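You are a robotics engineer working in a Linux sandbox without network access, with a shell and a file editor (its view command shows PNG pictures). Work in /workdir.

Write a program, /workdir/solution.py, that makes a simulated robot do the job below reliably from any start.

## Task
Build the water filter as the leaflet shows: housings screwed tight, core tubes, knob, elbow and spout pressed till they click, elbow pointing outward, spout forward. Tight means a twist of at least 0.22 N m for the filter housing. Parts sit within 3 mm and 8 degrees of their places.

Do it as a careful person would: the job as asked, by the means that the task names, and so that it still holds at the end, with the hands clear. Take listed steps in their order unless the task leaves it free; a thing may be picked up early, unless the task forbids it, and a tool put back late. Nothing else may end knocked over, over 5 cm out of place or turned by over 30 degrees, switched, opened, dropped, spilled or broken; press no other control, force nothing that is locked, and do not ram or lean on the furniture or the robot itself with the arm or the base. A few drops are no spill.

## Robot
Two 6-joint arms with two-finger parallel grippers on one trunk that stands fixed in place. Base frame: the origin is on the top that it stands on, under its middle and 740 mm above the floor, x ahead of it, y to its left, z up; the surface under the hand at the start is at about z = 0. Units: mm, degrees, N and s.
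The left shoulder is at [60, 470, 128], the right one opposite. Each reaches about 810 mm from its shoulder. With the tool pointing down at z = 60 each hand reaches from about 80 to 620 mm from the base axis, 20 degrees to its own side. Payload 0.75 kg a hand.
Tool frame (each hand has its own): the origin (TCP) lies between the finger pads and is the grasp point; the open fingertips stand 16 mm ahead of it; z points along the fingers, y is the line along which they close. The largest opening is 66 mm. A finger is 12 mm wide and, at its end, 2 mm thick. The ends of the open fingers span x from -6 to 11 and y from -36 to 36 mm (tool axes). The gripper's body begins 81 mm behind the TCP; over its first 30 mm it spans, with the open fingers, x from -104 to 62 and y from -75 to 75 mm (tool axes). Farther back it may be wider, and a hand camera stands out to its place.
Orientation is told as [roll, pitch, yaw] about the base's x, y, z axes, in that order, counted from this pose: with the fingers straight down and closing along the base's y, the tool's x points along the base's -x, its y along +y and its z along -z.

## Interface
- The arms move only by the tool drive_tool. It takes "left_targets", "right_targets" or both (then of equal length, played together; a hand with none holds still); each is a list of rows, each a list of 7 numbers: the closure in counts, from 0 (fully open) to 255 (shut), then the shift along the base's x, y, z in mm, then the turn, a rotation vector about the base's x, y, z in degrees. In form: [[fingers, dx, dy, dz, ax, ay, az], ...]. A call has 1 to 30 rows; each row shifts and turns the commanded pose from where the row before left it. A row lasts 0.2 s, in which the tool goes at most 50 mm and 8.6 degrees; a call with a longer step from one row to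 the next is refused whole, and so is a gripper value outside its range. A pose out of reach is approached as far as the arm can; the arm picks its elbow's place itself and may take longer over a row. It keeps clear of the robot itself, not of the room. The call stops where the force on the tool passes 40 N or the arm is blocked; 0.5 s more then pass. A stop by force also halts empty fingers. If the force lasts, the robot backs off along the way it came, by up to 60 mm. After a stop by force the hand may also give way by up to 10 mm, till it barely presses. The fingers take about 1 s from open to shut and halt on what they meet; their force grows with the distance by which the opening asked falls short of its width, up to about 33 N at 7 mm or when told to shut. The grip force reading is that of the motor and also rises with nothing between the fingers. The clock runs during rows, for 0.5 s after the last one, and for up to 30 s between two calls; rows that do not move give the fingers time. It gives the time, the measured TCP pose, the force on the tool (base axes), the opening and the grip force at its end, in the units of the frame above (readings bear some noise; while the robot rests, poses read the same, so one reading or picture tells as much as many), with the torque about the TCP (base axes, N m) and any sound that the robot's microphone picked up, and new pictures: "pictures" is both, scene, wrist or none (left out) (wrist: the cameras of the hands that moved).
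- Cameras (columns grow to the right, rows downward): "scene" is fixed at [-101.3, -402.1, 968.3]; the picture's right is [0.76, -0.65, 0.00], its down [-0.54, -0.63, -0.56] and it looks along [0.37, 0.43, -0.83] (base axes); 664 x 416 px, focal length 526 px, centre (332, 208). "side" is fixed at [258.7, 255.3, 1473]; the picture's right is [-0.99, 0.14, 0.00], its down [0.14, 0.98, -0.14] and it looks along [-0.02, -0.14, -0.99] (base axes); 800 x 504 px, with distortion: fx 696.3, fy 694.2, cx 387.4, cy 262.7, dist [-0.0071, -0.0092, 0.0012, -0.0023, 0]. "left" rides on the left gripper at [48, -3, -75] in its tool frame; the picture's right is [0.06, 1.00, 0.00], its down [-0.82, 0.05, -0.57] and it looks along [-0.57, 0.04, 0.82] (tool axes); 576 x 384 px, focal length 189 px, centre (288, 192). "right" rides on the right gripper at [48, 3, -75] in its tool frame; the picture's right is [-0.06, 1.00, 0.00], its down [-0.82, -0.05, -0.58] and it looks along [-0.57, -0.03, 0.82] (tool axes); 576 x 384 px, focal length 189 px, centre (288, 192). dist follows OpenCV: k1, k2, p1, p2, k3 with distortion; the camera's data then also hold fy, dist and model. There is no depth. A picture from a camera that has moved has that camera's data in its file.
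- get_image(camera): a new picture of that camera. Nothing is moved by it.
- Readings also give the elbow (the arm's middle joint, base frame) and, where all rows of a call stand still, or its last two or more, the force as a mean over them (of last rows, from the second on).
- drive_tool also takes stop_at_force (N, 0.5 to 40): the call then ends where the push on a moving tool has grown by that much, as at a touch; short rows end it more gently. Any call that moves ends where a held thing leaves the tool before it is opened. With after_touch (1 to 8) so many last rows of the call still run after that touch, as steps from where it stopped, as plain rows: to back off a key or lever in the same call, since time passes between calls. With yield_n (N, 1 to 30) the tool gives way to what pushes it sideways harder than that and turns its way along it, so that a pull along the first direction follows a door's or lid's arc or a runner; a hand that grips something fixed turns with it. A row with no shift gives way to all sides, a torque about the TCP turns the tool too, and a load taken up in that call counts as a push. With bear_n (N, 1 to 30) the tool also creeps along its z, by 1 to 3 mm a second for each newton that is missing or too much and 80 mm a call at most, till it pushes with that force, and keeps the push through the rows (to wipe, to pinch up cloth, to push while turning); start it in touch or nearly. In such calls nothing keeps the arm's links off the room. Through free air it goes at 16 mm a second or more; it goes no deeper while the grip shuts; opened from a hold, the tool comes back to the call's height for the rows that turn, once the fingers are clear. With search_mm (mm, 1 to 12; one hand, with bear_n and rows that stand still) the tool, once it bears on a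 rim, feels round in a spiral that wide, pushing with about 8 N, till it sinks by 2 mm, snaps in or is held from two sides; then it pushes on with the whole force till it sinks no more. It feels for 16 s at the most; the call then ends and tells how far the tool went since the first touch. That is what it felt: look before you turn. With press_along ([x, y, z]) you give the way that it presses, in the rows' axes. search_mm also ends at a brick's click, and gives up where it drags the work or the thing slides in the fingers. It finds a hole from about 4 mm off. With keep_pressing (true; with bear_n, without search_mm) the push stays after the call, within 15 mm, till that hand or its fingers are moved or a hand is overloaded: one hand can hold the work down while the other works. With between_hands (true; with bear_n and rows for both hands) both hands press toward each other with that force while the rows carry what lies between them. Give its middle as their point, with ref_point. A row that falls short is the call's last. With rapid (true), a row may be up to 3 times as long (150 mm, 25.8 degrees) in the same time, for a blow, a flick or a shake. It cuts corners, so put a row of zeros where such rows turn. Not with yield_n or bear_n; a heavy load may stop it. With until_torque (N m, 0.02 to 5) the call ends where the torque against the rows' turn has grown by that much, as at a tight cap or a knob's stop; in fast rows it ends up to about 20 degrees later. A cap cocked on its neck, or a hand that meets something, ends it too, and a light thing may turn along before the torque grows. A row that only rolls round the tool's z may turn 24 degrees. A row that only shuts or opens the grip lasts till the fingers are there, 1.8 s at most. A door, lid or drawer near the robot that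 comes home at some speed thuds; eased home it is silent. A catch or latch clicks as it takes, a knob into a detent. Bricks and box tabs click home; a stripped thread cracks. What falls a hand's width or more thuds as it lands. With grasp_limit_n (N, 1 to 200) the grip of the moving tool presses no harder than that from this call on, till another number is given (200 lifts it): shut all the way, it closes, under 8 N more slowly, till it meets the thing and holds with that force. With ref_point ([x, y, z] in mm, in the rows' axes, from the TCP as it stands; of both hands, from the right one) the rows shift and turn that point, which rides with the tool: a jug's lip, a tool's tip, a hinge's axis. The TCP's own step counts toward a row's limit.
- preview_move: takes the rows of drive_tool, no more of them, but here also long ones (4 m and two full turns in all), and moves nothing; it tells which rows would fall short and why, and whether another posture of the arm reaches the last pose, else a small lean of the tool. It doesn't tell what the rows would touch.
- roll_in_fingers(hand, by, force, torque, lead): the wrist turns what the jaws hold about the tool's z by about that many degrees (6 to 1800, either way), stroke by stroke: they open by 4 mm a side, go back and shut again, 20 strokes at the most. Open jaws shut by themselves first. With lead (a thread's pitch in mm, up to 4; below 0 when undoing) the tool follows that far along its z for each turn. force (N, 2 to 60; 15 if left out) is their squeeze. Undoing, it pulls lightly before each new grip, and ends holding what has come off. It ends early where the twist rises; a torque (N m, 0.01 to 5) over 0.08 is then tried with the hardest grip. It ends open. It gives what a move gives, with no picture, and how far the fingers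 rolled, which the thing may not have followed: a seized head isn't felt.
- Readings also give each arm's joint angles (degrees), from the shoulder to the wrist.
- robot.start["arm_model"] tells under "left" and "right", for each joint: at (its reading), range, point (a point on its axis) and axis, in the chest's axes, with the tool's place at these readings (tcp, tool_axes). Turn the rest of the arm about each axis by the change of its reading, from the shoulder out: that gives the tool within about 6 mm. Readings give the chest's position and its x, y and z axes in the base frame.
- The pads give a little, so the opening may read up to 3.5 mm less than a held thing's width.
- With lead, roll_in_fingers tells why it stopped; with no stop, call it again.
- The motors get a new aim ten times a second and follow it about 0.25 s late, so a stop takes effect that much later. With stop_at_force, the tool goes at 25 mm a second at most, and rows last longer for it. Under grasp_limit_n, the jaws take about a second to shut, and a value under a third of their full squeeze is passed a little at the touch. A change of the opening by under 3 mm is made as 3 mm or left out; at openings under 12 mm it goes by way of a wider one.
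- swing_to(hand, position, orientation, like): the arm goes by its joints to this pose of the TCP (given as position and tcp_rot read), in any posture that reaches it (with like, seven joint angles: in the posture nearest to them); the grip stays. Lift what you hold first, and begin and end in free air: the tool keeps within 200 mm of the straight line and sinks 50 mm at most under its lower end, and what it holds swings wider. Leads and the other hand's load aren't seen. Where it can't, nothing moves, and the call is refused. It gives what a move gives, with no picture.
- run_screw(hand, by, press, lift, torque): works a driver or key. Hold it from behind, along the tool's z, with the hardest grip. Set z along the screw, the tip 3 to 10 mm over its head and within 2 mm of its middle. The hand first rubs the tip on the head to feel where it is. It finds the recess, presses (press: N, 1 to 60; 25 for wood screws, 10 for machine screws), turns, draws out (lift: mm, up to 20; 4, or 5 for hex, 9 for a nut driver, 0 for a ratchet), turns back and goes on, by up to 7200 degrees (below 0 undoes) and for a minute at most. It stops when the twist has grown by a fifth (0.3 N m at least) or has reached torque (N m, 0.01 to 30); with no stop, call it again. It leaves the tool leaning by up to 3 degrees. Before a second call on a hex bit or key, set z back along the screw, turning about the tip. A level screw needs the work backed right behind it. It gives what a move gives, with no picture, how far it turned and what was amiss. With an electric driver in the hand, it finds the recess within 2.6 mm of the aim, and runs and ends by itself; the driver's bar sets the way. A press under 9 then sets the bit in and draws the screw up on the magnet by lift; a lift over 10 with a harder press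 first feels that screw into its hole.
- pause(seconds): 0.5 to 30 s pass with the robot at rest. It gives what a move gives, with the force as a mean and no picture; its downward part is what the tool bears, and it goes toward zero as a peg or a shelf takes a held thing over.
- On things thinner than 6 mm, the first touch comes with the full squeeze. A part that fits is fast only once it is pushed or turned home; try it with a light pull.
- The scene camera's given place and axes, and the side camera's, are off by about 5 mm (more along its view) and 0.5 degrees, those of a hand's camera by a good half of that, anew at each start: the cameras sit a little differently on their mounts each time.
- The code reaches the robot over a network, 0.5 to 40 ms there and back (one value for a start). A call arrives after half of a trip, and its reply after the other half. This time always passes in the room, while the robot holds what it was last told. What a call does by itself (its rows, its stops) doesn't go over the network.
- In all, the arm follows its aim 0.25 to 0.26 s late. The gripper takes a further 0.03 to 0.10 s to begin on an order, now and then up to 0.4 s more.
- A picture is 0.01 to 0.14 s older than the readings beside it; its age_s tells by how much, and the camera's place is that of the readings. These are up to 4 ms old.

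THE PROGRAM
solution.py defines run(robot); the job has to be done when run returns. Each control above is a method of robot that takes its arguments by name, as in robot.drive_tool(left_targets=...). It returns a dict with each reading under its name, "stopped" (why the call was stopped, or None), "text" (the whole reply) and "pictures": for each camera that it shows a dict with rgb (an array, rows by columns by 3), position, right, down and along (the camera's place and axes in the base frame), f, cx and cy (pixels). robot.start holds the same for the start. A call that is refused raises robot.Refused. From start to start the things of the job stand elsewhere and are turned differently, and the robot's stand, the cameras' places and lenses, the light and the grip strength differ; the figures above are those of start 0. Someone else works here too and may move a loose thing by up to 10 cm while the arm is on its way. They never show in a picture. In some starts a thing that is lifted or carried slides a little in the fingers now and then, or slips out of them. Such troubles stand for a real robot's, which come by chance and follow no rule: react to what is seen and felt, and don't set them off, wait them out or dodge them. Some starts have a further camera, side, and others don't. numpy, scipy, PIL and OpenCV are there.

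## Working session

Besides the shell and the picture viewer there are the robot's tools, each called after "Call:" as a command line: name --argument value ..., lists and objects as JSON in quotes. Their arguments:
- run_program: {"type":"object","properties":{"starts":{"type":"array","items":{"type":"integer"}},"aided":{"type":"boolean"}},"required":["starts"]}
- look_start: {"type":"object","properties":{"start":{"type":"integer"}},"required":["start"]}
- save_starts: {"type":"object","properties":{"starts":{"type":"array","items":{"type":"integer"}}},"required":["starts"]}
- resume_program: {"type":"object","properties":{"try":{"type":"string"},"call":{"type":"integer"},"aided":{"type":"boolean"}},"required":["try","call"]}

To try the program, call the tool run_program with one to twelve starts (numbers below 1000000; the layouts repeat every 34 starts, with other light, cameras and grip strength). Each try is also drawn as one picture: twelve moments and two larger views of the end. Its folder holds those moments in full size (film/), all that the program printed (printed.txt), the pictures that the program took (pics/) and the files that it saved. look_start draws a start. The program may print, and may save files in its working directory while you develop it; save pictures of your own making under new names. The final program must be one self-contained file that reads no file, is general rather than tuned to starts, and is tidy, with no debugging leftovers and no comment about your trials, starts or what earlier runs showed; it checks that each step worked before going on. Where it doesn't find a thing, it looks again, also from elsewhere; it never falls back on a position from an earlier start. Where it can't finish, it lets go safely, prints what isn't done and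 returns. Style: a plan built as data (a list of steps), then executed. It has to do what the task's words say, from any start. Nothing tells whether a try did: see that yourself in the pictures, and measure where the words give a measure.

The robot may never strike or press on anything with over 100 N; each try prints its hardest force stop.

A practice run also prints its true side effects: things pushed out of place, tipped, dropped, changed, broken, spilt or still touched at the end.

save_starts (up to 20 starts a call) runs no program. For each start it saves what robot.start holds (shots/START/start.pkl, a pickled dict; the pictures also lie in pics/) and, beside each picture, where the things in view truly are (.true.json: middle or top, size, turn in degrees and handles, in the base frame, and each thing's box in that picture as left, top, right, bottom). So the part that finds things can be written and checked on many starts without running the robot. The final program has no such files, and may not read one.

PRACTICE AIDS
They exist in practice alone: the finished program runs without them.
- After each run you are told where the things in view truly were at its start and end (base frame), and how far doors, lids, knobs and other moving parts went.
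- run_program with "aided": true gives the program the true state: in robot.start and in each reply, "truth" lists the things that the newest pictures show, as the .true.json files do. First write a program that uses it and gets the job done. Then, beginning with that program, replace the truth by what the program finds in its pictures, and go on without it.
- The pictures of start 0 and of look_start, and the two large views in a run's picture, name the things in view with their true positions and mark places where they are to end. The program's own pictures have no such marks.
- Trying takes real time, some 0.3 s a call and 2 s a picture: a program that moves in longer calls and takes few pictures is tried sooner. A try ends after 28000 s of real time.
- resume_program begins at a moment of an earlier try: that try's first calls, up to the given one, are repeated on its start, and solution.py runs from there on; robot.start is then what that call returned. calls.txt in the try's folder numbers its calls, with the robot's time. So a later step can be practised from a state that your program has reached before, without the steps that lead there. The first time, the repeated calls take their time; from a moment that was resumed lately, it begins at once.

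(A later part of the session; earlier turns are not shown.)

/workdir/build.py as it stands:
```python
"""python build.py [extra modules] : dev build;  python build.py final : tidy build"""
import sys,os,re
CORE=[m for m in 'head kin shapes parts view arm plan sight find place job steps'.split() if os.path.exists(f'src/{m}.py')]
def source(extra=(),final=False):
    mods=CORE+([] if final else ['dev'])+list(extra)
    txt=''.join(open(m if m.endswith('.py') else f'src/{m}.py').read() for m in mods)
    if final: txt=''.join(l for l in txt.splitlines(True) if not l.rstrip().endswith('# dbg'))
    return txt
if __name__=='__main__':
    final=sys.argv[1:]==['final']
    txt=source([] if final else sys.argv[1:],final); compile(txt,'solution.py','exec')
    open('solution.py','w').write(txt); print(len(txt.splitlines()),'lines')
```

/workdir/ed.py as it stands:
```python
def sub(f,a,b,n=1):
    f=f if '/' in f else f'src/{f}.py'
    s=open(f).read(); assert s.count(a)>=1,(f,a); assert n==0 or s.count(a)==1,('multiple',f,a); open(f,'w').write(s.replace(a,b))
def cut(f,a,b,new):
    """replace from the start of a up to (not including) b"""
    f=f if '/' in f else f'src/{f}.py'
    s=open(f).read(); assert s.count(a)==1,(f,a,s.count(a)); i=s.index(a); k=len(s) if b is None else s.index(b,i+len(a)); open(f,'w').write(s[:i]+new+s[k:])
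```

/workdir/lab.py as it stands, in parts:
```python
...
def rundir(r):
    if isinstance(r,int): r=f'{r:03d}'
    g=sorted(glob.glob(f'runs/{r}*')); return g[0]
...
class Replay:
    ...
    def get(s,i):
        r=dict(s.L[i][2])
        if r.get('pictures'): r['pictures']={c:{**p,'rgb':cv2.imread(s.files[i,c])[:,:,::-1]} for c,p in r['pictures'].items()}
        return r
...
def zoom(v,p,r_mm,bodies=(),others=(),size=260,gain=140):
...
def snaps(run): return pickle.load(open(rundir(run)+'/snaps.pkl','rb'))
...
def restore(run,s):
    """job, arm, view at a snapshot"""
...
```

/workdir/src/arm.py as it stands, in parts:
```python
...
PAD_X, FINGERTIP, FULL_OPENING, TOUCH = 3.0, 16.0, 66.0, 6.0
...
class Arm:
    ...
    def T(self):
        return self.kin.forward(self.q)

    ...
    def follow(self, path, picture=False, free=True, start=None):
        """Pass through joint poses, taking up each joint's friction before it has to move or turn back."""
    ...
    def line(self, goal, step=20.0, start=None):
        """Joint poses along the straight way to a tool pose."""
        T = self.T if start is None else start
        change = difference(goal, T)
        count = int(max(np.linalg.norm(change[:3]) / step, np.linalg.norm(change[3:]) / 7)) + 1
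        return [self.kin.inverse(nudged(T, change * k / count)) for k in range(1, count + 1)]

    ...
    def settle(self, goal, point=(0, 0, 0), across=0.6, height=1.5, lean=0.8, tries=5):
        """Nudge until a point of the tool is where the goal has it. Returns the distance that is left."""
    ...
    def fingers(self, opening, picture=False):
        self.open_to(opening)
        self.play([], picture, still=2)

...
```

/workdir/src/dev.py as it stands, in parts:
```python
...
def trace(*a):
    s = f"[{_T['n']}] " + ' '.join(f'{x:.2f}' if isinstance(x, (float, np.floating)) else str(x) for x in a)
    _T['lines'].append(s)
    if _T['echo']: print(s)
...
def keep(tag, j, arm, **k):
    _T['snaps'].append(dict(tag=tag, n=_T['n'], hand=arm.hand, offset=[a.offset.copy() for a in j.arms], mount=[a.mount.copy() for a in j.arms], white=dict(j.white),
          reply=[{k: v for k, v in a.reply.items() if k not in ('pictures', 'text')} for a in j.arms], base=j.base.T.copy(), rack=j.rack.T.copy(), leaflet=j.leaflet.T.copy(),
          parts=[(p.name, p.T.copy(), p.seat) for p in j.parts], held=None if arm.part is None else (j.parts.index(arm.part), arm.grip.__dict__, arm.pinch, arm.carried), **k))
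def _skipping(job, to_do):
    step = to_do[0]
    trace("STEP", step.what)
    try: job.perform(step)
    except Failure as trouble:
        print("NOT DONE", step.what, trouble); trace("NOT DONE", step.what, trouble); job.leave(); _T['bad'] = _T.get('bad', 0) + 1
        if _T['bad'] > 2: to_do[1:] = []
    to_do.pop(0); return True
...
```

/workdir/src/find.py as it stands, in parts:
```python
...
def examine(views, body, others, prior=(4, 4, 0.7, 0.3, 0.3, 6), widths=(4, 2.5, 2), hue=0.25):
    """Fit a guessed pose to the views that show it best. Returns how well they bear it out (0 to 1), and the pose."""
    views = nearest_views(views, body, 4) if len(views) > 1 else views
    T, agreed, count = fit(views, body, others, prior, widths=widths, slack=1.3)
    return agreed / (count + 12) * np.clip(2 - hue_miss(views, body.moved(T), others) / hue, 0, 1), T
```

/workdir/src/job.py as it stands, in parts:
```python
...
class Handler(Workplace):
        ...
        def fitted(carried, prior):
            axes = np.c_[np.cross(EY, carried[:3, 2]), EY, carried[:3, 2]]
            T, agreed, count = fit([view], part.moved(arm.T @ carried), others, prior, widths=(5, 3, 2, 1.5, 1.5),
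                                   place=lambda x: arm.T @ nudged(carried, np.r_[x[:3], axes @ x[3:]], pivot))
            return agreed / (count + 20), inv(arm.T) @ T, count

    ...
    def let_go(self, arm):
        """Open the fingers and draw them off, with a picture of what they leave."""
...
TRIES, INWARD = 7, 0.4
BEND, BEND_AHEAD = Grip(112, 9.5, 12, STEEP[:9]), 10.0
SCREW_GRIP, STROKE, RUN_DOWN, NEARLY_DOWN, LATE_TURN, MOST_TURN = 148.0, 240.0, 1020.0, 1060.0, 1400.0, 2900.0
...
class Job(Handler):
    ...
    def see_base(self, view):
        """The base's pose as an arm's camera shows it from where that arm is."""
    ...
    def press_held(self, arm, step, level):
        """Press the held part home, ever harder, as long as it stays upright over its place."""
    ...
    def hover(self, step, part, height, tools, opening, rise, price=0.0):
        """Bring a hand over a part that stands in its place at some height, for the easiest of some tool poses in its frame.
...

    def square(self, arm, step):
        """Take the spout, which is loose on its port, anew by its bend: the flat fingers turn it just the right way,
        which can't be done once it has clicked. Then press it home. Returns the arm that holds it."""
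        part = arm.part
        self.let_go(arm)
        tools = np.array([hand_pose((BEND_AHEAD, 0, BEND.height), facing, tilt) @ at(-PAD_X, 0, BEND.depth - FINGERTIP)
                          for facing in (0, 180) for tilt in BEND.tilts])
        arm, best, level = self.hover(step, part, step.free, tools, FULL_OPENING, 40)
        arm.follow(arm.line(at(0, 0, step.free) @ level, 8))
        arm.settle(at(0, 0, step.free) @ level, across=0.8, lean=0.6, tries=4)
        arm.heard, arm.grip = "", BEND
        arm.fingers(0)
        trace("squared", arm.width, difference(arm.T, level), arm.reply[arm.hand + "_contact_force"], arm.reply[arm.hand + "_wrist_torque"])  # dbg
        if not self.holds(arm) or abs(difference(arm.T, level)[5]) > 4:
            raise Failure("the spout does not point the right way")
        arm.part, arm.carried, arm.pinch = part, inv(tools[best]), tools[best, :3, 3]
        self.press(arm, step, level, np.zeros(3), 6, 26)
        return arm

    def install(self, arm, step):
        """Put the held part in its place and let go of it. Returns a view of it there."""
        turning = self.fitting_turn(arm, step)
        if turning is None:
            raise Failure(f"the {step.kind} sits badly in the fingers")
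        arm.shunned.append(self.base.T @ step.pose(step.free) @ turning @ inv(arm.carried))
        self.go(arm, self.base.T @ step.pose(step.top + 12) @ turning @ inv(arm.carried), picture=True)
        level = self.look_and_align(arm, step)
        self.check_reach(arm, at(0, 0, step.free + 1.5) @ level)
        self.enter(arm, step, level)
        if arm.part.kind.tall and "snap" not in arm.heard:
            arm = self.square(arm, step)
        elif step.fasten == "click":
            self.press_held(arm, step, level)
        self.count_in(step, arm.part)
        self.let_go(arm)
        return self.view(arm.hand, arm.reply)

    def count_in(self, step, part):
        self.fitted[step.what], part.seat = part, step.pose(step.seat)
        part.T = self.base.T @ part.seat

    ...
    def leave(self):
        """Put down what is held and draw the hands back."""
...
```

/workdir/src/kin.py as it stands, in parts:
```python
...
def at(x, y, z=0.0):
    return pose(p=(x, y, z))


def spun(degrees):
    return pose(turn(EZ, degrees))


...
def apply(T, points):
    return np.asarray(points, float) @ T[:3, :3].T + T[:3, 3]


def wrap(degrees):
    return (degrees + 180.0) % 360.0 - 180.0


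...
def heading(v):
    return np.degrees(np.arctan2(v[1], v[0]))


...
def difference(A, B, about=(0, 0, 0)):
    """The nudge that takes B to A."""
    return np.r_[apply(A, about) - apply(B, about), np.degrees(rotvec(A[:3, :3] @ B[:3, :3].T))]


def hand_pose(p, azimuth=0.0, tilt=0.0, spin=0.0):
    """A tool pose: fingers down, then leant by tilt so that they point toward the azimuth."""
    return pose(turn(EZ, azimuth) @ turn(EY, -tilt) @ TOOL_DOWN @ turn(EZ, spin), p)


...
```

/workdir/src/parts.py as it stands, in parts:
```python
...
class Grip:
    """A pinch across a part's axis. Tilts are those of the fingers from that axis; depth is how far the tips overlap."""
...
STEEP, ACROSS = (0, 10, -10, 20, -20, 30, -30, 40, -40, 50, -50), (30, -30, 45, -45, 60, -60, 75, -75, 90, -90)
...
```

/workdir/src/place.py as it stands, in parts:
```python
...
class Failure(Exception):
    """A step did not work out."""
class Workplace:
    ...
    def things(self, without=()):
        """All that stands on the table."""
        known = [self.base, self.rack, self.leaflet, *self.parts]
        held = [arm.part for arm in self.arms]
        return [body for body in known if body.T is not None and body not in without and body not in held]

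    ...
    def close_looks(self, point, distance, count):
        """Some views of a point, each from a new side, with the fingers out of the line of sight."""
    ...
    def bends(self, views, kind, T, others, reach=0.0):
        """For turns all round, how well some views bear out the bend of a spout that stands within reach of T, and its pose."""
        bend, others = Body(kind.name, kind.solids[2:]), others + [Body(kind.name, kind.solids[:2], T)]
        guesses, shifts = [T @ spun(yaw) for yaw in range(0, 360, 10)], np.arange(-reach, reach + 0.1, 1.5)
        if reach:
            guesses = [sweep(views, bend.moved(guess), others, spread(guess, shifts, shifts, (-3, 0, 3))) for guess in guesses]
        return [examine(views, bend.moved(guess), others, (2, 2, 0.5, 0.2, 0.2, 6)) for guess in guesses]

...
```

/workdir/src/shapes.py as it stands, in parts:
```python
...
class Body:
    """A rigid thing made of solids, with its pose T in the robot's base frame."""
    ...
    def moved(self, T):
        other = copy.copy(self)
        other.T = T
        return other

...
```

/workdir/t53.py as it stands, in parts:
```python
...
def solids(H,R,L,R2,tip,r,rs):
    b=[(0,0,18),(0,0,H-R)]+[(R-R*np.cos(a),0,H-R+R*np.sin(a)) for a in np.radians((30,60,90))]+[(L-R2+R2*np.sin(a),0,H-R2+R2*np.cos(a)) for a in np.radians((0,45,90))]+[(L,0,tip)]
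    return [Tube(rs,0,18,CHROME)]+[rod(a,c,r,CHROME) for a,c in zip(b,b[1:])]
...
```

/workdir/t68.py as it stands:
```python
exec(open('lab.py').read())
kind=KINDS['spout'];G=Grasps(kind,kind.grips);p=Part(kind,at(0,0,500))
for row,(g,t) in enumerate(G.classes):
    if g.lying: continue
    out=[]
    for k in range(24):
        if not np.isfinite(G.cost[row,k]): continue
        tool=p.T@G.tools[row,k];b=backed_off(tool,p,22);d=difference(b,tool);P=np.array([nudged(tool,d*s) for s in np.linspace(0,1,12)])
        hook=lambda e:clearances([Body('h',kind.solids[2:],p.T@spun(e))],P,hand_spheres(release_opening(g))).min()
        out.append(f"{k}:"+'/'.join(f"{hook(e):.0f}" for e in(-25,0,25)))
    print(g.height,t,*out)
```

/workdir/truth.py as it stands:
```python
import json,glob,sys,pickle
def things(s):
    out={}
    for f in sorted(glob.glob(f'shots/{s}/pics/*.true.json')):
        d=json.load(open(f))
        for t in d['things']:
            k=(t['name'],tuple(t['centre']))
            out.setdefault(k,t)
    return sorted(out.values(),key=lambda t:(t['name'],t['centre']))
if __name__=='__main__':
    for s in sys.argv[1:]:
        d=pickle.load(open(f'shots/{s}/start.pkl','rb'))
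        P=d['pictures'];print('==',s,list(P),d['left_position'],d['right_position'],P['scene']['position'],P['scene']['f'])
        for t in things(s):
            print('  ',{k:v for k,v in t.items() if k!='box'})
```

```bash
cd /workdir && ls runs | grep 023; for s in 2 4 6 10 33; do echo == $s; tail -25 runs/023_start$s/trace.txt | cut -c1-170 | grep -v settle; ls runs/023_start$s; done; ls runs/023_start2/film; cat shots/0/pics/000_scene.true.json | head -50
```

```text
023_start10
023_start2
023_start23
023_start33
023_start4
023_start6
== 2
[61] gripped 33.90 27.00 [-1.58  0.93 -0.37  0.62 -0.26 -0.7 ]
[62] held spout 33.90  0.46 [ 0.77 -0.1  -0.59  0.15  0.79 -0.08] 0.39 [ 0.18 -0.28  6.1   0.31  9.21 -0.21]
[63] held spout 33.90  0.57 [ 0.67  0.12 -0.96  0.02  0.5  -0.01] 0.59 [ 0.65  0.16 -0.09  0.03 -1.88 -0.02]
[63] base 382 476 [ 1.7  -0.43  1.28 -0.14 -0.26 -0.07]
[69] sink [ 0.72  0.57  4.89 -0.04 -0.6   0.01] [1.2, -1.8, 8.4]
[70] sink [-0.09 -0.16  2.39 -0.34 -0.28  0.27] [-2.1, -2.7, 2.8]
[71] sink [-0.31 -0.08 -2.   -0.34 -0.27  0.59] [-8.1, -5.8, 1.8]
[71] enter spout [-0.31 -0.08 49.5  -0.34 -0.27  0.59]
[73] opened [ 0.44 -0.69 -0.76]
[74] hover right 0.06 9
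[75] base 686 727 [-1.71  0.06  0.25 -0.2  -0.04  0.13]
[77] squared 8.80 [-0.69  0.13 49.33 -0.14  0.39  0.2 ] [4.3, 4.6, 8.7] [-0.2, 0.18, 0.06]
[78] TOLD heard: snap
[78] pressed 6 [-0.6   0.34 48.03  0.06  0.28  0.11] [6.1, 9.3, 23.3] heard: snap
[80] opened [-0.21  0.29 -0.23]
[81] base 692 724 [ 0.1   0.04  0.42 -0.2  -0.02  0.  ]
[81] FITTED spout 0.74 [ 1.12 -0.5   0.51 -0.41 -0.6   3.69] [0.74 0.55]
calls.txt
film
film.png
log.pkl
pics
printed.txt
snaps.pkl
solution.py
trace.txt
== 4
[87] squared 8.80 [-0.23  1.15 53.01  0.47  0.06 -0.07] [1.5, 1.8, 0.5] [-0.05, -0.13, -0.01]
[88] pressed 6 [-0.73  0.95 51.61  0.17  0.09  0.02] [0.6, 1.8, 13.2] 
[89] pressed 6 [-1.23  0.94 51.31  0.07  0.1   0.12] [2.4, 5.4, 17.5] 
[90] pressed 10 [-1.42  1.24 50.81  0.27  0.08  0.12] [0.3, 1.4, 20.7] 
[91] pressed 14 [-1.52  0.35 49.62  0.09  0.19  0.31] [-0.9, 1.1, 24.7] 
[92] pressed 18 [-1.8  -0.6  39.7  -0.98  0.78  0.06] [1.2, 5.2, 22.9] 
[94] opened [-0.   0.2  0.3]
[95] base 685 726 [ 0.    0.5   0.17 -0.12  0.26  0.02]
[95] FITTED spout 0.64 [ 1.03 -0.61  1.11 -0.28 -1.15  2.99] [0.63 0.64]
[95] hover right 1.32 23
[95] route 171 16 304 0
[97] base 686 899 [ 1.31  0.33  1.15  0.06 -0.15 -0.11]
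[101] sink [-0.33  0.25  4.37  0.06  0.12 -0.14] [8.3, 6.9, 3.6]
[102] sink [-0.11  0.29  4.27  0.23  0.06 -0.04] [-5.5, -7.7, 5.6]
[103] sink [-0.11  0.38  4.17  0.23  0.06  0.06] [-3.9, -6.1, 8.0]
[104] TOLD heard: snap
[104] pressed 6 [ 0.36 -0.14 51.46 -0.11 -0.35  0.15] [2.2, 4.3, 17.0] heard: snap
[104] tamped spout [ 0.36 -0.14 51.46 -0.11 -0.35  0.15]
[106] base 689 914 [-0.12 -0.11  1.32 -0.   -0.23  0.07]
[106] FITTED spout 0.78 [-0.09 -0.43 -1.77  0.49 -0.    2.28] [0.78 0.45]
calls.txt
film
film.png
log.pkl
pics
printed.txt
snaps.pkl
solution.py
trace.txt
== 6
[85] squared 9.10 [ 0.62  0.27 53.48  0.17 -0.11  0.35] [-2.6, -4.1, -0.1] [-0.17, 0.08, 0.04]
[86] pressed 6 [-0.09 -1.22 51.44 -0.22  0.1  -0.18] [3.0, 2.7, 16.0] 
[87] pressed 6 [-0.28 -1.02 50.25 -0.13 -0.01  0.17] [7.2, 8.6, 20.0] 
[88] pressed 10 [-0.2  -4.08 41.86 -1.42  0.34 -0.23] [2.8, 3.6, 17.3] 
[90] opened [-0.29  0.1   0.01]
[91] base 434 515 [ 0.32 -0.55 -0.56 -0.36 -0.26  0.01]
[91] FITTED spout 0.60 [-0.67  1.08 -1.11  0.69  0.34 -2.63] [0.6  0.47]
[91] hover left 1.14 2
[92] route 75 16 243 0
[93] base 310 425 [ 0.21  1.65  0.96 -0.06 -0.19  0.44]
[97] sink [ 0.66 -0.74  4.13 -0.38 -0.37  0.35] [-1.2, 2.0, 5.3]
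[98] sink [ 0.38 -0.32  4.03 -0.22 -0.26  0.34] [-5.2, 9.8, 2.8]
[99] sink [ 0.2  -0.2   3.92 -0.05 -0.15  0.32] [-4.6, 8.7, 5.1]
[100] sink [ 0.81 -1.    3.93 -0.05 -0.15  0.31] [-5.6, 10.4, 6.7]
[101] pressed 6 [-0.01  0.25 51.37  0.13  0.29  0.24] [6.9, -9.4, 16.4] 
[102] TOLD heard: snap
[102] pressed 10 [-0.21  0.38 50.86  0.33  0.11 -0.22] [7.0, -11.6, 21.3] heard: snap
[102] tamped spout [-0.21  0.38 50.86  0.33  0.11 -0.22]
[104] base 305 411 [-0.18  0.2   0.97 -0.05 -0.31 -0.08]
[104] FITTED spout 0.77 [ 0.49 -1.23 -2.5  -0.62  0.27 -4.92] [0.77 0.55]
[104] route 45 15 222 0
calls.txt
film
film.png
log.pkl
pics
printed.txt
snaps.pkl
solution.py
trace.txt
== 10
[38] held spout 34.10  0.65 [-0.03 -0.09 -0.44  0.16  0.51 -0.09] 0.73 [ 1.23 -0.11 -2.29  0.1   1.82 -0.06]
[40] held spout 34.10  0.70 [ 0.97  0.15 -0.64 -0.1  -0.67  0.06] 0.69 [ 1.    0.16 -0.79 -0.11 -1.01  0.07]
[40] base 212 304 [ 1.32  0.61  2.04  0.91 -0.14  0.11]
[45] sink [ 0.02 -0.71  6.39 -0.08  0.16 -0.6 ] [-3.2, 2.9, 1.8]
[46] sink [ 0.36 -0.61  4.56 -0.19  0.26 -0.65] [-1.0, -1.6, 3.4]
[47] sink [-0.34  0.11  1.3   0.15  0.48 -0.6 ] [-1.6, 2.4, 2.6]
[48] sink [ 0.3  -0.52 -1.44 -0.29  0.28 -0.42] [5.0, -10.2, 1.4]
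[48] enter spout [ 0.3  -0.52 50.06 -0.29  0.28 -0.42]
[50] opened [-0.09 -0.41  0.5 ]
[51] hover right 0.06 9
[53] base 669 717 [-1.14 -0.47 -0.16 -0.15  0.07 -0.13]
[57] squared 9.10 [ 0.28 -0.25 54.09  0.07 -0.17 -0.06] [-3.0, -8.6, 0.5] [0.22, -0.18, 0.02]
[58] pressed 6 [-0.61 -1.36 53.03 -0.28  0.19 -0.07] [-1.5, -2.8, 11.5] 
[59] TOLD heard: snap
[59] pressed 10 [ 0.57 -0.05 51.48  0.17 -0.15  0.05] [3.8, 8.5, 24.6] heard: snap
[61] opened [ 0.2 -0.1  0.1]
[62] base 692 718 [-0.03 -0.08  0.01 -0.19  0.05  0.01]
[62] FITTED spout 0.77 [ 0.25 -0.8   0.73 -0.41 -0.18  0.82] [0.77 0.76]
calls.txt
film
film.png
log.pkl
pics
printed.txt
snaps.pkl
solution.py
trace.txt
== 33
[133] hover right 0.05 9
[134] base 694 720 [ 0.18 -0.92 -0.48 -0.28  0.27 -0.2 ]
[138] squared 8.90 [-0.77 -1.34 49.44 -0.31  0.12 -0.13] [2.0, 1.7, 0.1] [0.22, -0.21, 0.05]
[139] pressed 6 [-0.29  0.74 48.46  0.28 -0.01 -0.24] [0.8, 3.2, 19.5] 
[140] pressed 10 [-2.3  -2.11 44.23 -0.88  0.84 -0.15] [-1.2, 0.7, 15.2] 
[142] opened [-0.08  0.5   0.01]
[143] base 673 706 [-0.2   0.29 -0.35 -0.2   0.33  0.06]
[143] FITTED spout 0.53 [ 0.15 -0.1   0.39  0.25 -0.45 -0.74] [0.52 0.53]
[143] hover right 1.48 19
[143] route 171 22 103 1
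[144] base 329 412 [-0.41  1.16 -1.06  0.07 -0.17  0.13]
[148] sink [ 0.83  0.71  4.15  0.08 -0.19  0.17] [-9.0, -6.1, 4.0]
[149] sink [ 0.82  0.92  4.16  0.12 -0.29  0.52] [-5.6, -4.9, 7.9]
[150] sink [ 0.79  1.02  4.07  0.1  -0.21  0.67] [-7.7, -6.1, 7.8]
[151] TOLD heard: snap
[151] pressed 6 [ 0.89  0.47 51.2   0.02 -0.39  0.16] [8.3, 7.1, 17.9] heard: snap
[151] tamped spout [ 0.89  0.47 51.2   0.02 -0.39  0.16]
[153] base 362 427 [ 0.2  -0.43 -0.93  0.01 -0.06 -0.06]
[153] FITTED spout 0.74 [-0.26  0.1  -1.28 -0.04  0.02  0.2 ] [0.74 0.53]
calls.txt
film
film.png
log.pkl
pics
printed.txt
snaps.pkl
solution.py
trace.txt
00_0s.png
01_14s.png
02_35s.png
03_48s.png
04_61s.png
05_99s.png
06_116s.png
07_142s.png
08_159s.png
09_181s.png
10_213s.png
11_213s.png
{"time_s": 0.0, "things": [{"name": "filter base", "centre": [308.0, 10.0, 29.0], "size": [330.0, 125.0, 58.0], "yaw": -90.0, "tilt": 0, "foot_top_z": [0.0, 58.0], "box": [280, 166, 419, 306]}, {"name": "seal ring", "centre": [205.0, 358.0, 19.0], "size": [58.0, 58.0, 5.0], "yaw": -80.0, "tilt": 0, "foot_top_z": [16.0, 21.0], "box": [204, 147, 230, 168]}, {"name": "white cartridge", "centre": [268.0, -252.0, 35.0], "size": [37.0, 37.0, 70.0], "yaw": 70.0, "tilt": 0, "foot_top_z": [0.0, 70.0]}, {"name": "top disc", "centre": [431.0, -78.0, 8.0], "size": [42.0, 42.0, 16.0], "yaw": -8.0, "tilt": 0, "foot_top_z": [0.0, 16.0]}, {"name": "seal ring", "centre": [298.0, 375.0, 19.0], "size": [58.0, 58.0, 5.0], "yaw": -80.0, "tilt": 0, "foot_top_z": [16.0, 21.0], "box": [234, 123, 258, 143]}, {"name": "black cartridge", "centre": [478.0, -140.0, 35.0], "size": [37.0, 37.0, 70.0], "yaw": 0.0, "tilt": 0, "foot_top_z": [0.0, 70.0], "box": [449, 210, 474, 243]}, {"name": "top disc", "centre": [150.0, -1.0, 8.0], "size": [42.0, 42.0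, 16.0], "yaw": 37.0, "tilt": 0, "foot_top_z": [0.0, 16.0], "box": [285, 272, 306, 292]}, {"name": "seal ring", "centre": [392.0, 391.0, 19.0], "size": [58.0, 58.0, 5.0], "yaw": -80.0, "tilt": 0, "foot_top_z": [16.0, 21.0], "box": [261, 101, 285, 120]}, {"name": "green cartridge", "centre": [189.0, -149.0, 35.0], "size": [37.0, 37.0, 70.0], "yaw": 152.0, "tilt": 0, "foot_top_z": [0.0, 70.0], "box": [350, 299, 372, 333]}, {"name": "top disc", "centre": [440.0, 6.0, 8.0], "size": [42.0, 42.0, 16.0], "yaw": 3.0, "tilt": 0, "foot_top_z": [0.0, 16.0], "box": [387, 194, 400, 210]}, {"name": "inlet strainer", "centre": [451.0, -393.0, 9.0], "size": [16.0, 16.0, 18.0], "yaw": -61.0, "tilt": 0, "foot_top_z": [0.0, 18.0], "box": [545, 324, 556, 335]}, {"name": "check valve", "centre": [485.0, -49.0, 9.0], "size": [16.0, 16.0, 18.0], "yaw": 33.0, "tilt": 0, "foot_top_z": [0.0, 18.0]}, {"name": "core tube", "centre": [205.0, 269.0, 62.0], "size": [10.0, 10.0, 108.0], "yaw": -80.0, "tilt": 0, "foot_top_z": [8.0, 116.0], "box": [230, 151, 241, 181]}, {"name": "filter housing", "centre": [71.0, -149.0, 28.0], "size": [57.0, 57.0, 116.0], "yaw": -92.0, "tilt": 90, "foot_top_z": [0.0, 57.0], "box": [280, 323, 343, 395]}, {"name": "core tube", "centre": [260.0, 279.0, 62.0], "size": [10.0, 10.0, 108.0], "yaw": -80.0, "tilt": 0, "foot_top_z": [8.0, 116.0], "box": [249, 135, 258, 165]}, {"name": "filter housing", "centre": [376.0, -306.0, 28.0], "size": [57.0, 57.0, 116.0], "yaw": -26.0, "tilt": 90, "foot_top_z": [0.0, 57.0], "box": [462, 295, 527, 339]}]}
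```

```bash
cd /workdir && cat > t70.py <<'E'
exec(open('lab.py').read())
tiles=[]
for run in sys.argv[1:]:
    S=[s for s in snaps(run) if s['tag']=='fitted' and s['step']=='spout']
    s=S[-1];j,arm,v=restore(run,s);part=j.parts[s['part']]
    base=j.see_base(v);T=base@part.seat
    others=j.things([part])
    res=j.bends([v],part.kind,T,others)
    sc,U=max(res,key=lambda o:o[0])
    print(run,round(sc,2),round(wrap(heading(U[:3,0])-heading(T[:3,0])),1))
    tiles.append(zoom(v,apply(T,(15,0,70)),90,[part.moved(T)],others,size=380))
while len(tiles)%3: tiles.append(tiles[0]*0)
cv2.imwrite('v/a.png',np.vstack([np.hstack(tiles[i:i+3]) for i in range(0,len(tiles),3)]))
E
python t70.py 023_start2 023_start4 023_start6 023_start10 023_start33
```

```text
023_start2 0.59 8.1
023_start4 0.44 -36.7
023_start6 0.57 -98.0
023_start10 0.72 0.7
023_start33 0.37 -41.8
```

View /workdir/v/a.png

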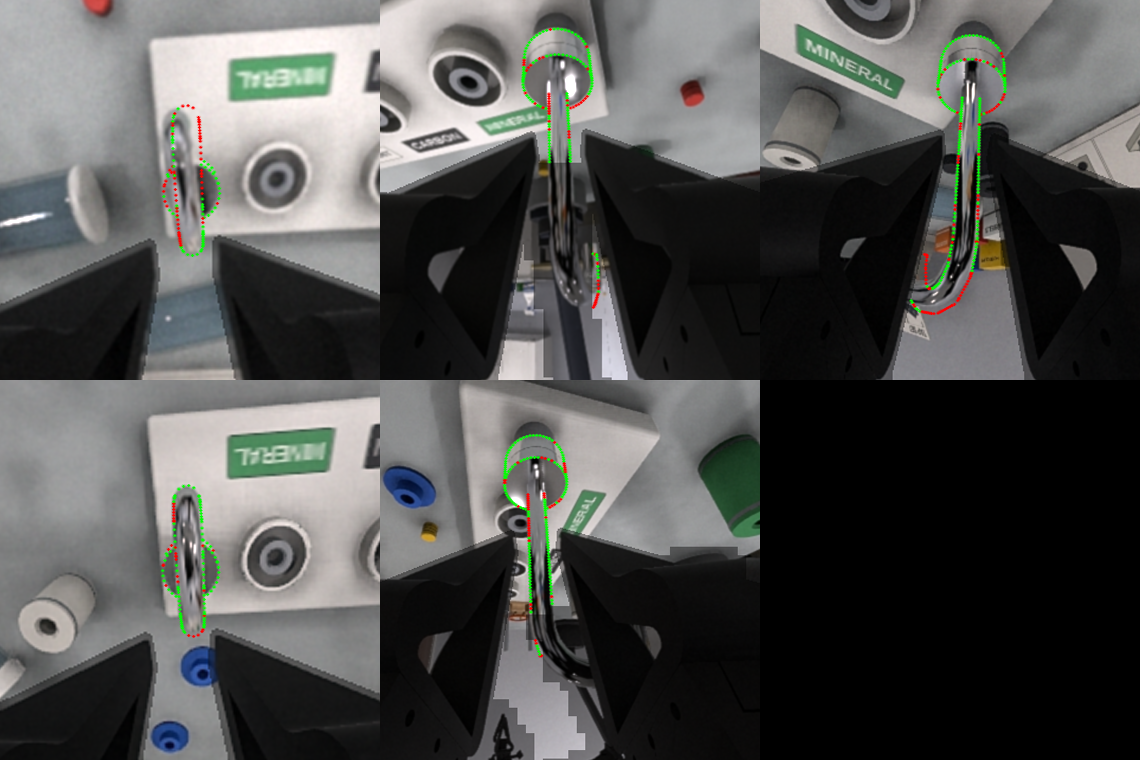

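```bash
cd /workdir && for s in 2 10; do cat runs/023_start$s/printed.txt | cut -c1-200; done; cat > t71.py <<'E'
exec(open('lab.py').read())
for run in ('023_start2','023_start10','023_start4'):
    L=pickle.load(open(rundir(run)+'/log.pkl','rb'))
    for i,(n,k,r,t) in enumerate(L):
        if 'truth' in r:
            t=r['truth'];t=t['things'] if isinstance(t,dict) else t
            sp=[x for x in t if 'spout' in x['name']]
            if r.get('pictures'): print(run,i,list(r['pictures']),len(t),[(x['centre'],x['yaw'],x['tilt']) for x in sp],[x['yaw'] for x in t if 'base' in x['name']])
E
python t71.py | tail -70
```

```text
TROUBLE 37 spout stopped in row 2 (left hand): the force on the tool passed its limit a
err
-22
[74] hover right 0.06 9
[77] squared 8.80 [-0.69  0.13 49.33 -0.14  0.39  0.2 ] [4.3, 4.6, 8.7] [-0.2, 0.18, 0.06]
[78] pressed 6 [-0.6   0.34 48.03  0.06  0.28  0.11] [6.1, 9.3, 23.3] heard: snap
TRUTH {'filter base': (29.0, -90.0, 0)}
calls 86 real 233 cpu 33
err
22
[51] hover right 0.06 9
[57] squared 9.10 [ 0.28 -0.25 54.09  0.07 -0.17 -0.06] [-3.0, -8.6, 0.5] [0.22, -0.18, 0.02]
[58] pressed 6 [-0.61 -1.36 53.03 -0.28  0.19 -0.07] [-1.5, -2.8, 11.5] 
[59] pressed 10 [ 0.57 -0.05 51.48  0.17 -0.15  0.05] [3.8, 8.5, 24.6] heard: snap
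TRUTH {'filter base': (29.0, -80.0, 0)}
calls 67 real 219 cpu 33
023_start10 25 ['right'] 16 [] [-80.0]
023_start10 26 ['right'] 16 [] [-80.0]
023_start10 27 ['right'] 16 [] [-80.0]
023_start10 28 ['right'] 16 [] [-80.0]
023_start10 30 ['left'] 16 [] [-80.0]
023_start10 31 ['left'] 16 [] [-80.0]
023_start10 33 ['left'] 16 [] [-80.0]
023_start10 34 ['left'] 16 [] [-80.0]
023_start10 35 ['left'] 16 [] [-80.0]
023_start10 38 ['left'] 16 [] [-80.0]
023_start10 40 ['left'] 16 [] [-80.0]
023_start10 51 ['left'] 16 [] [-80.0]
023_start10 53 ['right'] 16 [] [-80.0]
023_start10 62 ['right'] 16 [] [-80.0]
023_start10 64 ['scene'] 16 [] [-80.0]
023_start10 65 ['right'] 16 [] [-80.0]
023_start10 66 ['left'] 16 [] [-80.0]
023_start10 67 ['side'] 16 [] [-80.0]
023_start4 0 ['scene', 'right', 'left', 'side'] 16 [] [-98.0]
023_start4 3 ['scene'] 16 [] [-98.0]
023_start4 4 ['side'] 16 [] [-98.0]
023_start4 5 ['left'] 16 [] [-98.0]
023_start4 6 ['left'] 16 [] [-98.0]
023_start4 7 ['left'] 16 [] [-98.0]
023_start4 8 ['left'] 16 [] [-98.0]
023_start4 9 ['left'] 16 [] [-98.0]
023_start4 10 ['left'] 16 [] [-98.0]
023_start4 11 ['left'] 16 [] [-98.0]
023_start4 12 ['left'] 16 [] [-98.0]
023_start4 13 ['left'] 16 [] [-98.0]
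023_start4 14 ['left'] 16 [] [-98.0]
023_start4 15 ['left'] 16 [] [-98.0]
023_start4 16 ['left'] 16 [] [-98.0]
023_start4 18 ['right'] 16 [] [-98.0]
023_start4 19 ['right'] 16 [] [-98.0]
023_start4 20 ['right'] 16 [] [-98.0]
023_start4 21 ['right'] 16 [] [-98.0]
023_start4 22 ['right'] 16 [] [-98.0]
023_start4 23 ['right'] 16 [] [-98.0]
023_start4 24 ['right'] 16 [] [-98.0]
023_start4 25 ['right'] 16 [] [-98.0]
023_start4 26 ['right'] 16 [] [-98.0]
023_start4 27 ['right'] 16 [] [-98.0]
023_start4 28 ['right'] 16 [] [-98.0]
023_start4 30 ['left'] 16 [] [-98.0]
023_start4 31 ['left'] 16 [] [-98.0]
023_start4 33 ['left'] 16 [] [-98.0]
023_start4 34 ['left'] 16 [] [-98.0]
023_start4 38 ['left'] 16 [] [-98.0]
023_start4 39 ['left'] 16 [] [-98.0]
023_start4 50 ['left'] 16 [] [-98.0]
023_start4 51 ['left'] 16 [] [-98.0]
023_start4 52 ['left'] 16 [] [-98.0]
023_start4 56 ['left'] 16 [] [-98.0]
023_start4 58 ['left'] 16 [] [-98.0]
023_start4 64 ['left'] 16 [] [-98.0]
023_start4 65 ['left'] 16 [] [-98.0]
023_start4 67 ['right'] 16 [] [-98.0]
023_start4 68 ['right'] 16 [] [-98.0]
023_start4 72 ['right'] 16 [] [-98.0]
023_start4 73 ['right'] 16 [] [-98.0]
023_start4 82 ['right'] 16 [] [-98.0]
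023_start4 83 ['right'] 16 [] [-98.0]
023_start4 95 ['right'] 16 [] [-98.0]
023_start4 97 ['right'] 16 [] [-98.0]
023_start4 106 ['right'] 16 [] [-98.0]
023_start4 108 ['scene'] 16 [] [-98.0]
023_start4 109 ['right'] 16 [] [-98.0]
023_start4 110 ['left'] 16 [] [-98.0]
023_start4 111 ['side'] 16 [] [-98.0]
```

```bash
cd /workdir && cat > t72.py <<'E'
exec(open('lab.py').read())
tiles=[]
for run in sys.argv[1:]:
    S=[s for s in snaps(run) if s['tag']=='fitted' and s['step']=='spout']
    s=S[0]
    R=Replay(rundir(run));hand=s['hand']
    ns=sorted(i for i,c in R.files if c==hand and i<=s['n'])[-2:]
    for n in ns:
        j,arm,v=restore(run,{**s,'n':n});part=j.parts[s['part']]
        base=j.see_base(v);T=base@part.seat@at(0,0,2)
        others=j.things([part])
        res=j.bends([v],part.kind,T,others)
        sc,U=max(res,key=lambda o:o[0])
        print(run,n,round(sc,2),round(wrap(heading(U[:3,0])-heading(T[:3,0])),1),difference(U,T,(20,0,115)))
        tiles.append(zoom(v,apply(T,(20,0,110)),45,[part.moved(T)],others,size=300,gain=170))
while len(tiles)%4: tiles.append(tiles[0]*0)
cv2.imwrite('v/a.png',np.vstack([np.hstack(tiles[i:i+4]) for i in range(0,len(tiles),4)]))
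E
python t72.py 023_start2 023_start4 023_start6 023_start10 023_start33
```

```text
023_start2 75 0.5 19.6 [-0.74 -7.36 -0.16  0.01  0.07 19.57]
023_start2 81 0.57 8.7 [-0.41 -2.36 -0.17 -0.01  0.03  8.73]
023_start4 83 0.33 -10.5 [ -1.37   3.8   -0.04  -0.03  -0.04 -10.52]
023_start4 95 0.49 3.5 [-0.16  0.31 -0.13 -0.03 -0.    3.47]
023_start6 80 0.48 6.3 [ 3.62 -1.5   0.01 -0.03  0.04  6.35]
023_start6 91 0.51 -1.0 [-0.93 -1.55 -0.03  0.   -0.   -1.04]
023_start10 53 0.69 -19.3 [ -0.06   5.52   0.06   0.04  -0.06 -19.33]
023_start10 62 0.74 0.9 [-0.13 -0.13  0.06  0.02  0.    0.87]
023_start33 134 0.74 -13.2 [  0.71   3.1    0.12  -0.02  -0.04 -13.21]
023_start33 143 0.56 -55.4 [  6.17  15.08  -0.12  -0.31  -0.15 -55.38]
```

View /workdir/v/a.png

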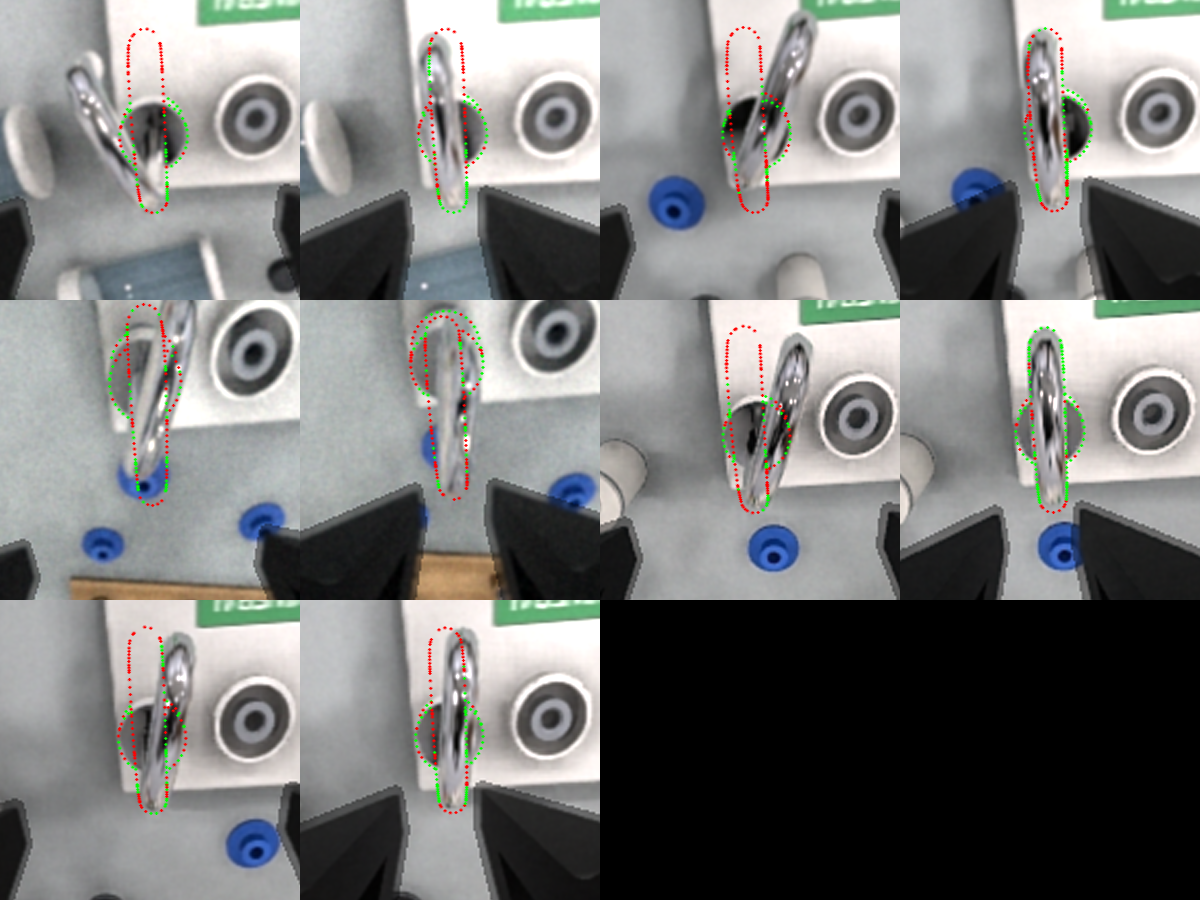

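```bash
cd /workdir && cat ed.py && cat > e1.py <<'E'
from ed import *
cut('job','    def square(self, arm, step):','    def install(self, arm, step):','''    def square(self, step, part):
        """Pinch the bend of the spout that is loose on its port, which turns it just the right way;
        once it has clicked, it can't be turned. Returns the arm that did it."""
        tools = np.array([hand_pose((BEND_AHEAD, 0, BEND.height), facing, tilt) @ at(-PAD_X, 0, BEND.depth - FINGERTIP)
                          for facing in (0, 180) for tilt in BEND.tilts])
        arm, _, level = self.hover(step, part, step.free, tools, FULL_OPENING, 40)
        arm.follow(arm.line(at(0, 0, step.free) @ level, 8))
        arm.settle(at(0, 0, step.free) @ level, across=0.6, tries=5)
        arm.fingers(0)
        pinched = abs(arm.width - BEND.width) < 2.5
        trace("squared", arm.width, difference(arm.T, level), arm.reply[arm.hand + "_contact_force"], arm.reply[arm.hand + "_wrist_torque"])  # dbg
        arm.fingers(40)
        arm.follow(arm.line(at(0, 0, step.free + 40) @ level, 10), picture=True)
        if not pinched:
            raise Failure("the spout does not point the right way")
        return arm

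''')
sub('job','''        if arm.part.kind.tall and "snap" not in arm.heard:
            arm = self.square(arm, step)
        elif step.fasten == "click":
            self.press_held(arm, step, level)
        self.count_in(step, arm.part)
        self.let_go(arm)
''','''        part = arm.part
        if part.kind.tall and "snap" not in arm.heard:
            self.let_go(arm)
            arm = self.square(step, part)
        else:
            if step.fasten == "click":
                self.press_held(arm, step, level)
            self.let_go(arm)
        self.count_in(step, part)
''')
sub('job','Grip(112, 9.5, 12, STEEP[:9]), 10.0','Grip(117, 9.0, 9, STEEP[:9]), 30.0')
E
python e1.py; cat >> src/dev.py <<'E'
def measure_turn(job, what):
    part = job.fitted.get(what); out = []
    if part is None: return
    try:
        for view in job.close_looks(apply(part.T, (15, 0, 115)), 160, 2):
            keep("final", job, view.arm, part=job.parts.index(part))
            T = job.see_base(view) @ part.seat
            bend, others = Body('b', part.solids[2:]), job.things([part]) + [Body('s', part.solids[:2], T)]
            sc, U = max((examine([view], bend.moved(T @ spun(y)), others, (0.7, 0.7, 0.5, 0.2, 0.2, 6)) for y in range(-24, 25, 6)), key=lambda o: o[0])
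            out.append(f"{wrap(heading(U[:3, 0]) - heading(T[:3, 0])):.1f} ({sc:.2f})")
    except (Failure, Interrupted) as e: out.append(str(e))
    print('TURN', what, *out); job.leave()
E
sed -i 's/^    job.leave()$/    measure_turn(job, "spout"); job.leave()/; s/print(.err., err, .*/print("err", err, *[l[:60] for l in _T["lines"] if "squared" in l or "snap" in l and "pressed" in l], sep="; ")/' only2.py; cat only2.py; python t68.py
```

```text
def sub(f,a,b,n=1):
    f=f if '/' in f else f'src/{f}.py'
    s=open(f).read(); assert s.count(a)>=1,(f,a); assert n==0 or s.count(a)==1,('multiple',f,a); open(f,'w').write(s.replace(a,b))
def cut(f,a,b,new):
    """replace from the start of a up to (not including) b"""
    f=f if '/' in f else f'src/{f}.py'
    s=open(f).read(); assert s.count(a)==1,(f,a,s.count(a)); i=s.index(a); k=len(s) if b is None else s.index(b,i+len(a)); open(f,'w').write(s[:i]+new+s[k:])


def main(robot):
    job = Job(robot)
    views = job.survey()
    job.find_furniture(views)
    job.find_parts(views, [step.kind for step in PLAN])
    plain, err = job.see_turn, 22 * (1 if int(job.base.T[0, 3]) % 2 else -1)
    def wrong(part):
        T = plain(part)
        return None if T is None else T @ spun(err)
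    job.see_turn = wrong
    to_do = [s for s in PLAN if s.kind in ('spout',)]
    while to_do: job.skipping(to_do)
    measure_turn(job, "spout"); job.leave()
    print("err", err, *[l[:60] for l in _T["lines"] if "squared" in l or "snap" in l and "pressed" in l], sep="; ")
11 30 0:14/14/14 1:15/14/14 2:15/15/14 3:15/15/14 4:9/15/15 5:-3/15/15 19:15/15/-3 20:15/15/9 21:14/15/15 22:14/15/15 23:14/14/15
11 40 0:21/21/21 1:21/21/21 2:20/21/21 3:20/20/21 4:19/20/21 5:10/19/20 6:1/17/20 7:-6/7/19 17:19/7/-6 18:20/17/1 19:20/19/10 20:21/20/19 21:21/20/20 22:21/21/20 23:21/21/21
11 50 0:25/25/25 1:25/25/25 2:25/25/25 3:25/25/25 4:25/25/25 5:22/25/25 6:11/25/25 7:1/18/25 8:-5/8/25 9:2/-1/15 15:15/-1/2 16:25/8/-5 17:25/18/1 18:25/25/11 19:25/25/22 20:25/25/25 21:25/25/25 22:25/25/25 23:25/25/25
33 30 0:9/9/9 1:9/9/9 2:9/9/9 3:9/9/9 4:5/9/9 5:-3/8/9 19:9/8/-3 20:9/9/5 21:9/9/9 22:9/9/9 23:9/9/9
33 40 0:14/14/14 1:14/14/14 2:14/14/14 3:14/14/14 4:14/14/14 5:5/14/14 6:-3/12/14 18:14/12/-3 19:14/14/5 20:14/14/14 21:14/14/14 22:14/14/14 23:14/14/14
33 50 0:18/18/18 1:18/18/18 2:18/18/18 3:18/18/18 4:18/18/18 5:15/18/18 6:4/18/18 18:18/18/4 19:18/18/15 20:18/18/18 21:18/18/18 22:18/18/18 23:18/18/18
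85 0 0:-2/5/-2 11:4/3/-4 12:1/5/1 13:-4/3/4
85 10 0:1/5/1 1:-3/4/4 12:-1/5/-1 23:4/4/-3
85 -10 0:-3/5/-3 11:4/4/-0 12:2/5/2 13:-0/4/4
85 20 0:3/5/3 1:-0/4/5 12:-4/5/-4 23:5/4/-0
85 -20 10:5/3/-1 11:5/4/1 12:3/5/3 13:1/4/5 14:-1/3/5
85 30 0:4/5/4 1:2/4/5 12:-5/5/-5 23:5/4/2
85 -30 10:5/3/-0 11:5/4/2 12:3/5/3 13:2/4/5 14:-0/3/5
85 40 0:4/5/4 1:2/5/5 2:1/4/5 22:5/4/1 23:5/5/2
85 -40 8:3/-0/-3 9:4/1/-1 10:5/3/0 11:5/4/2 12:4/5/4 13:2/4/5 14:0/3/5 15:-1/1/4 16:-3/-0/3
```

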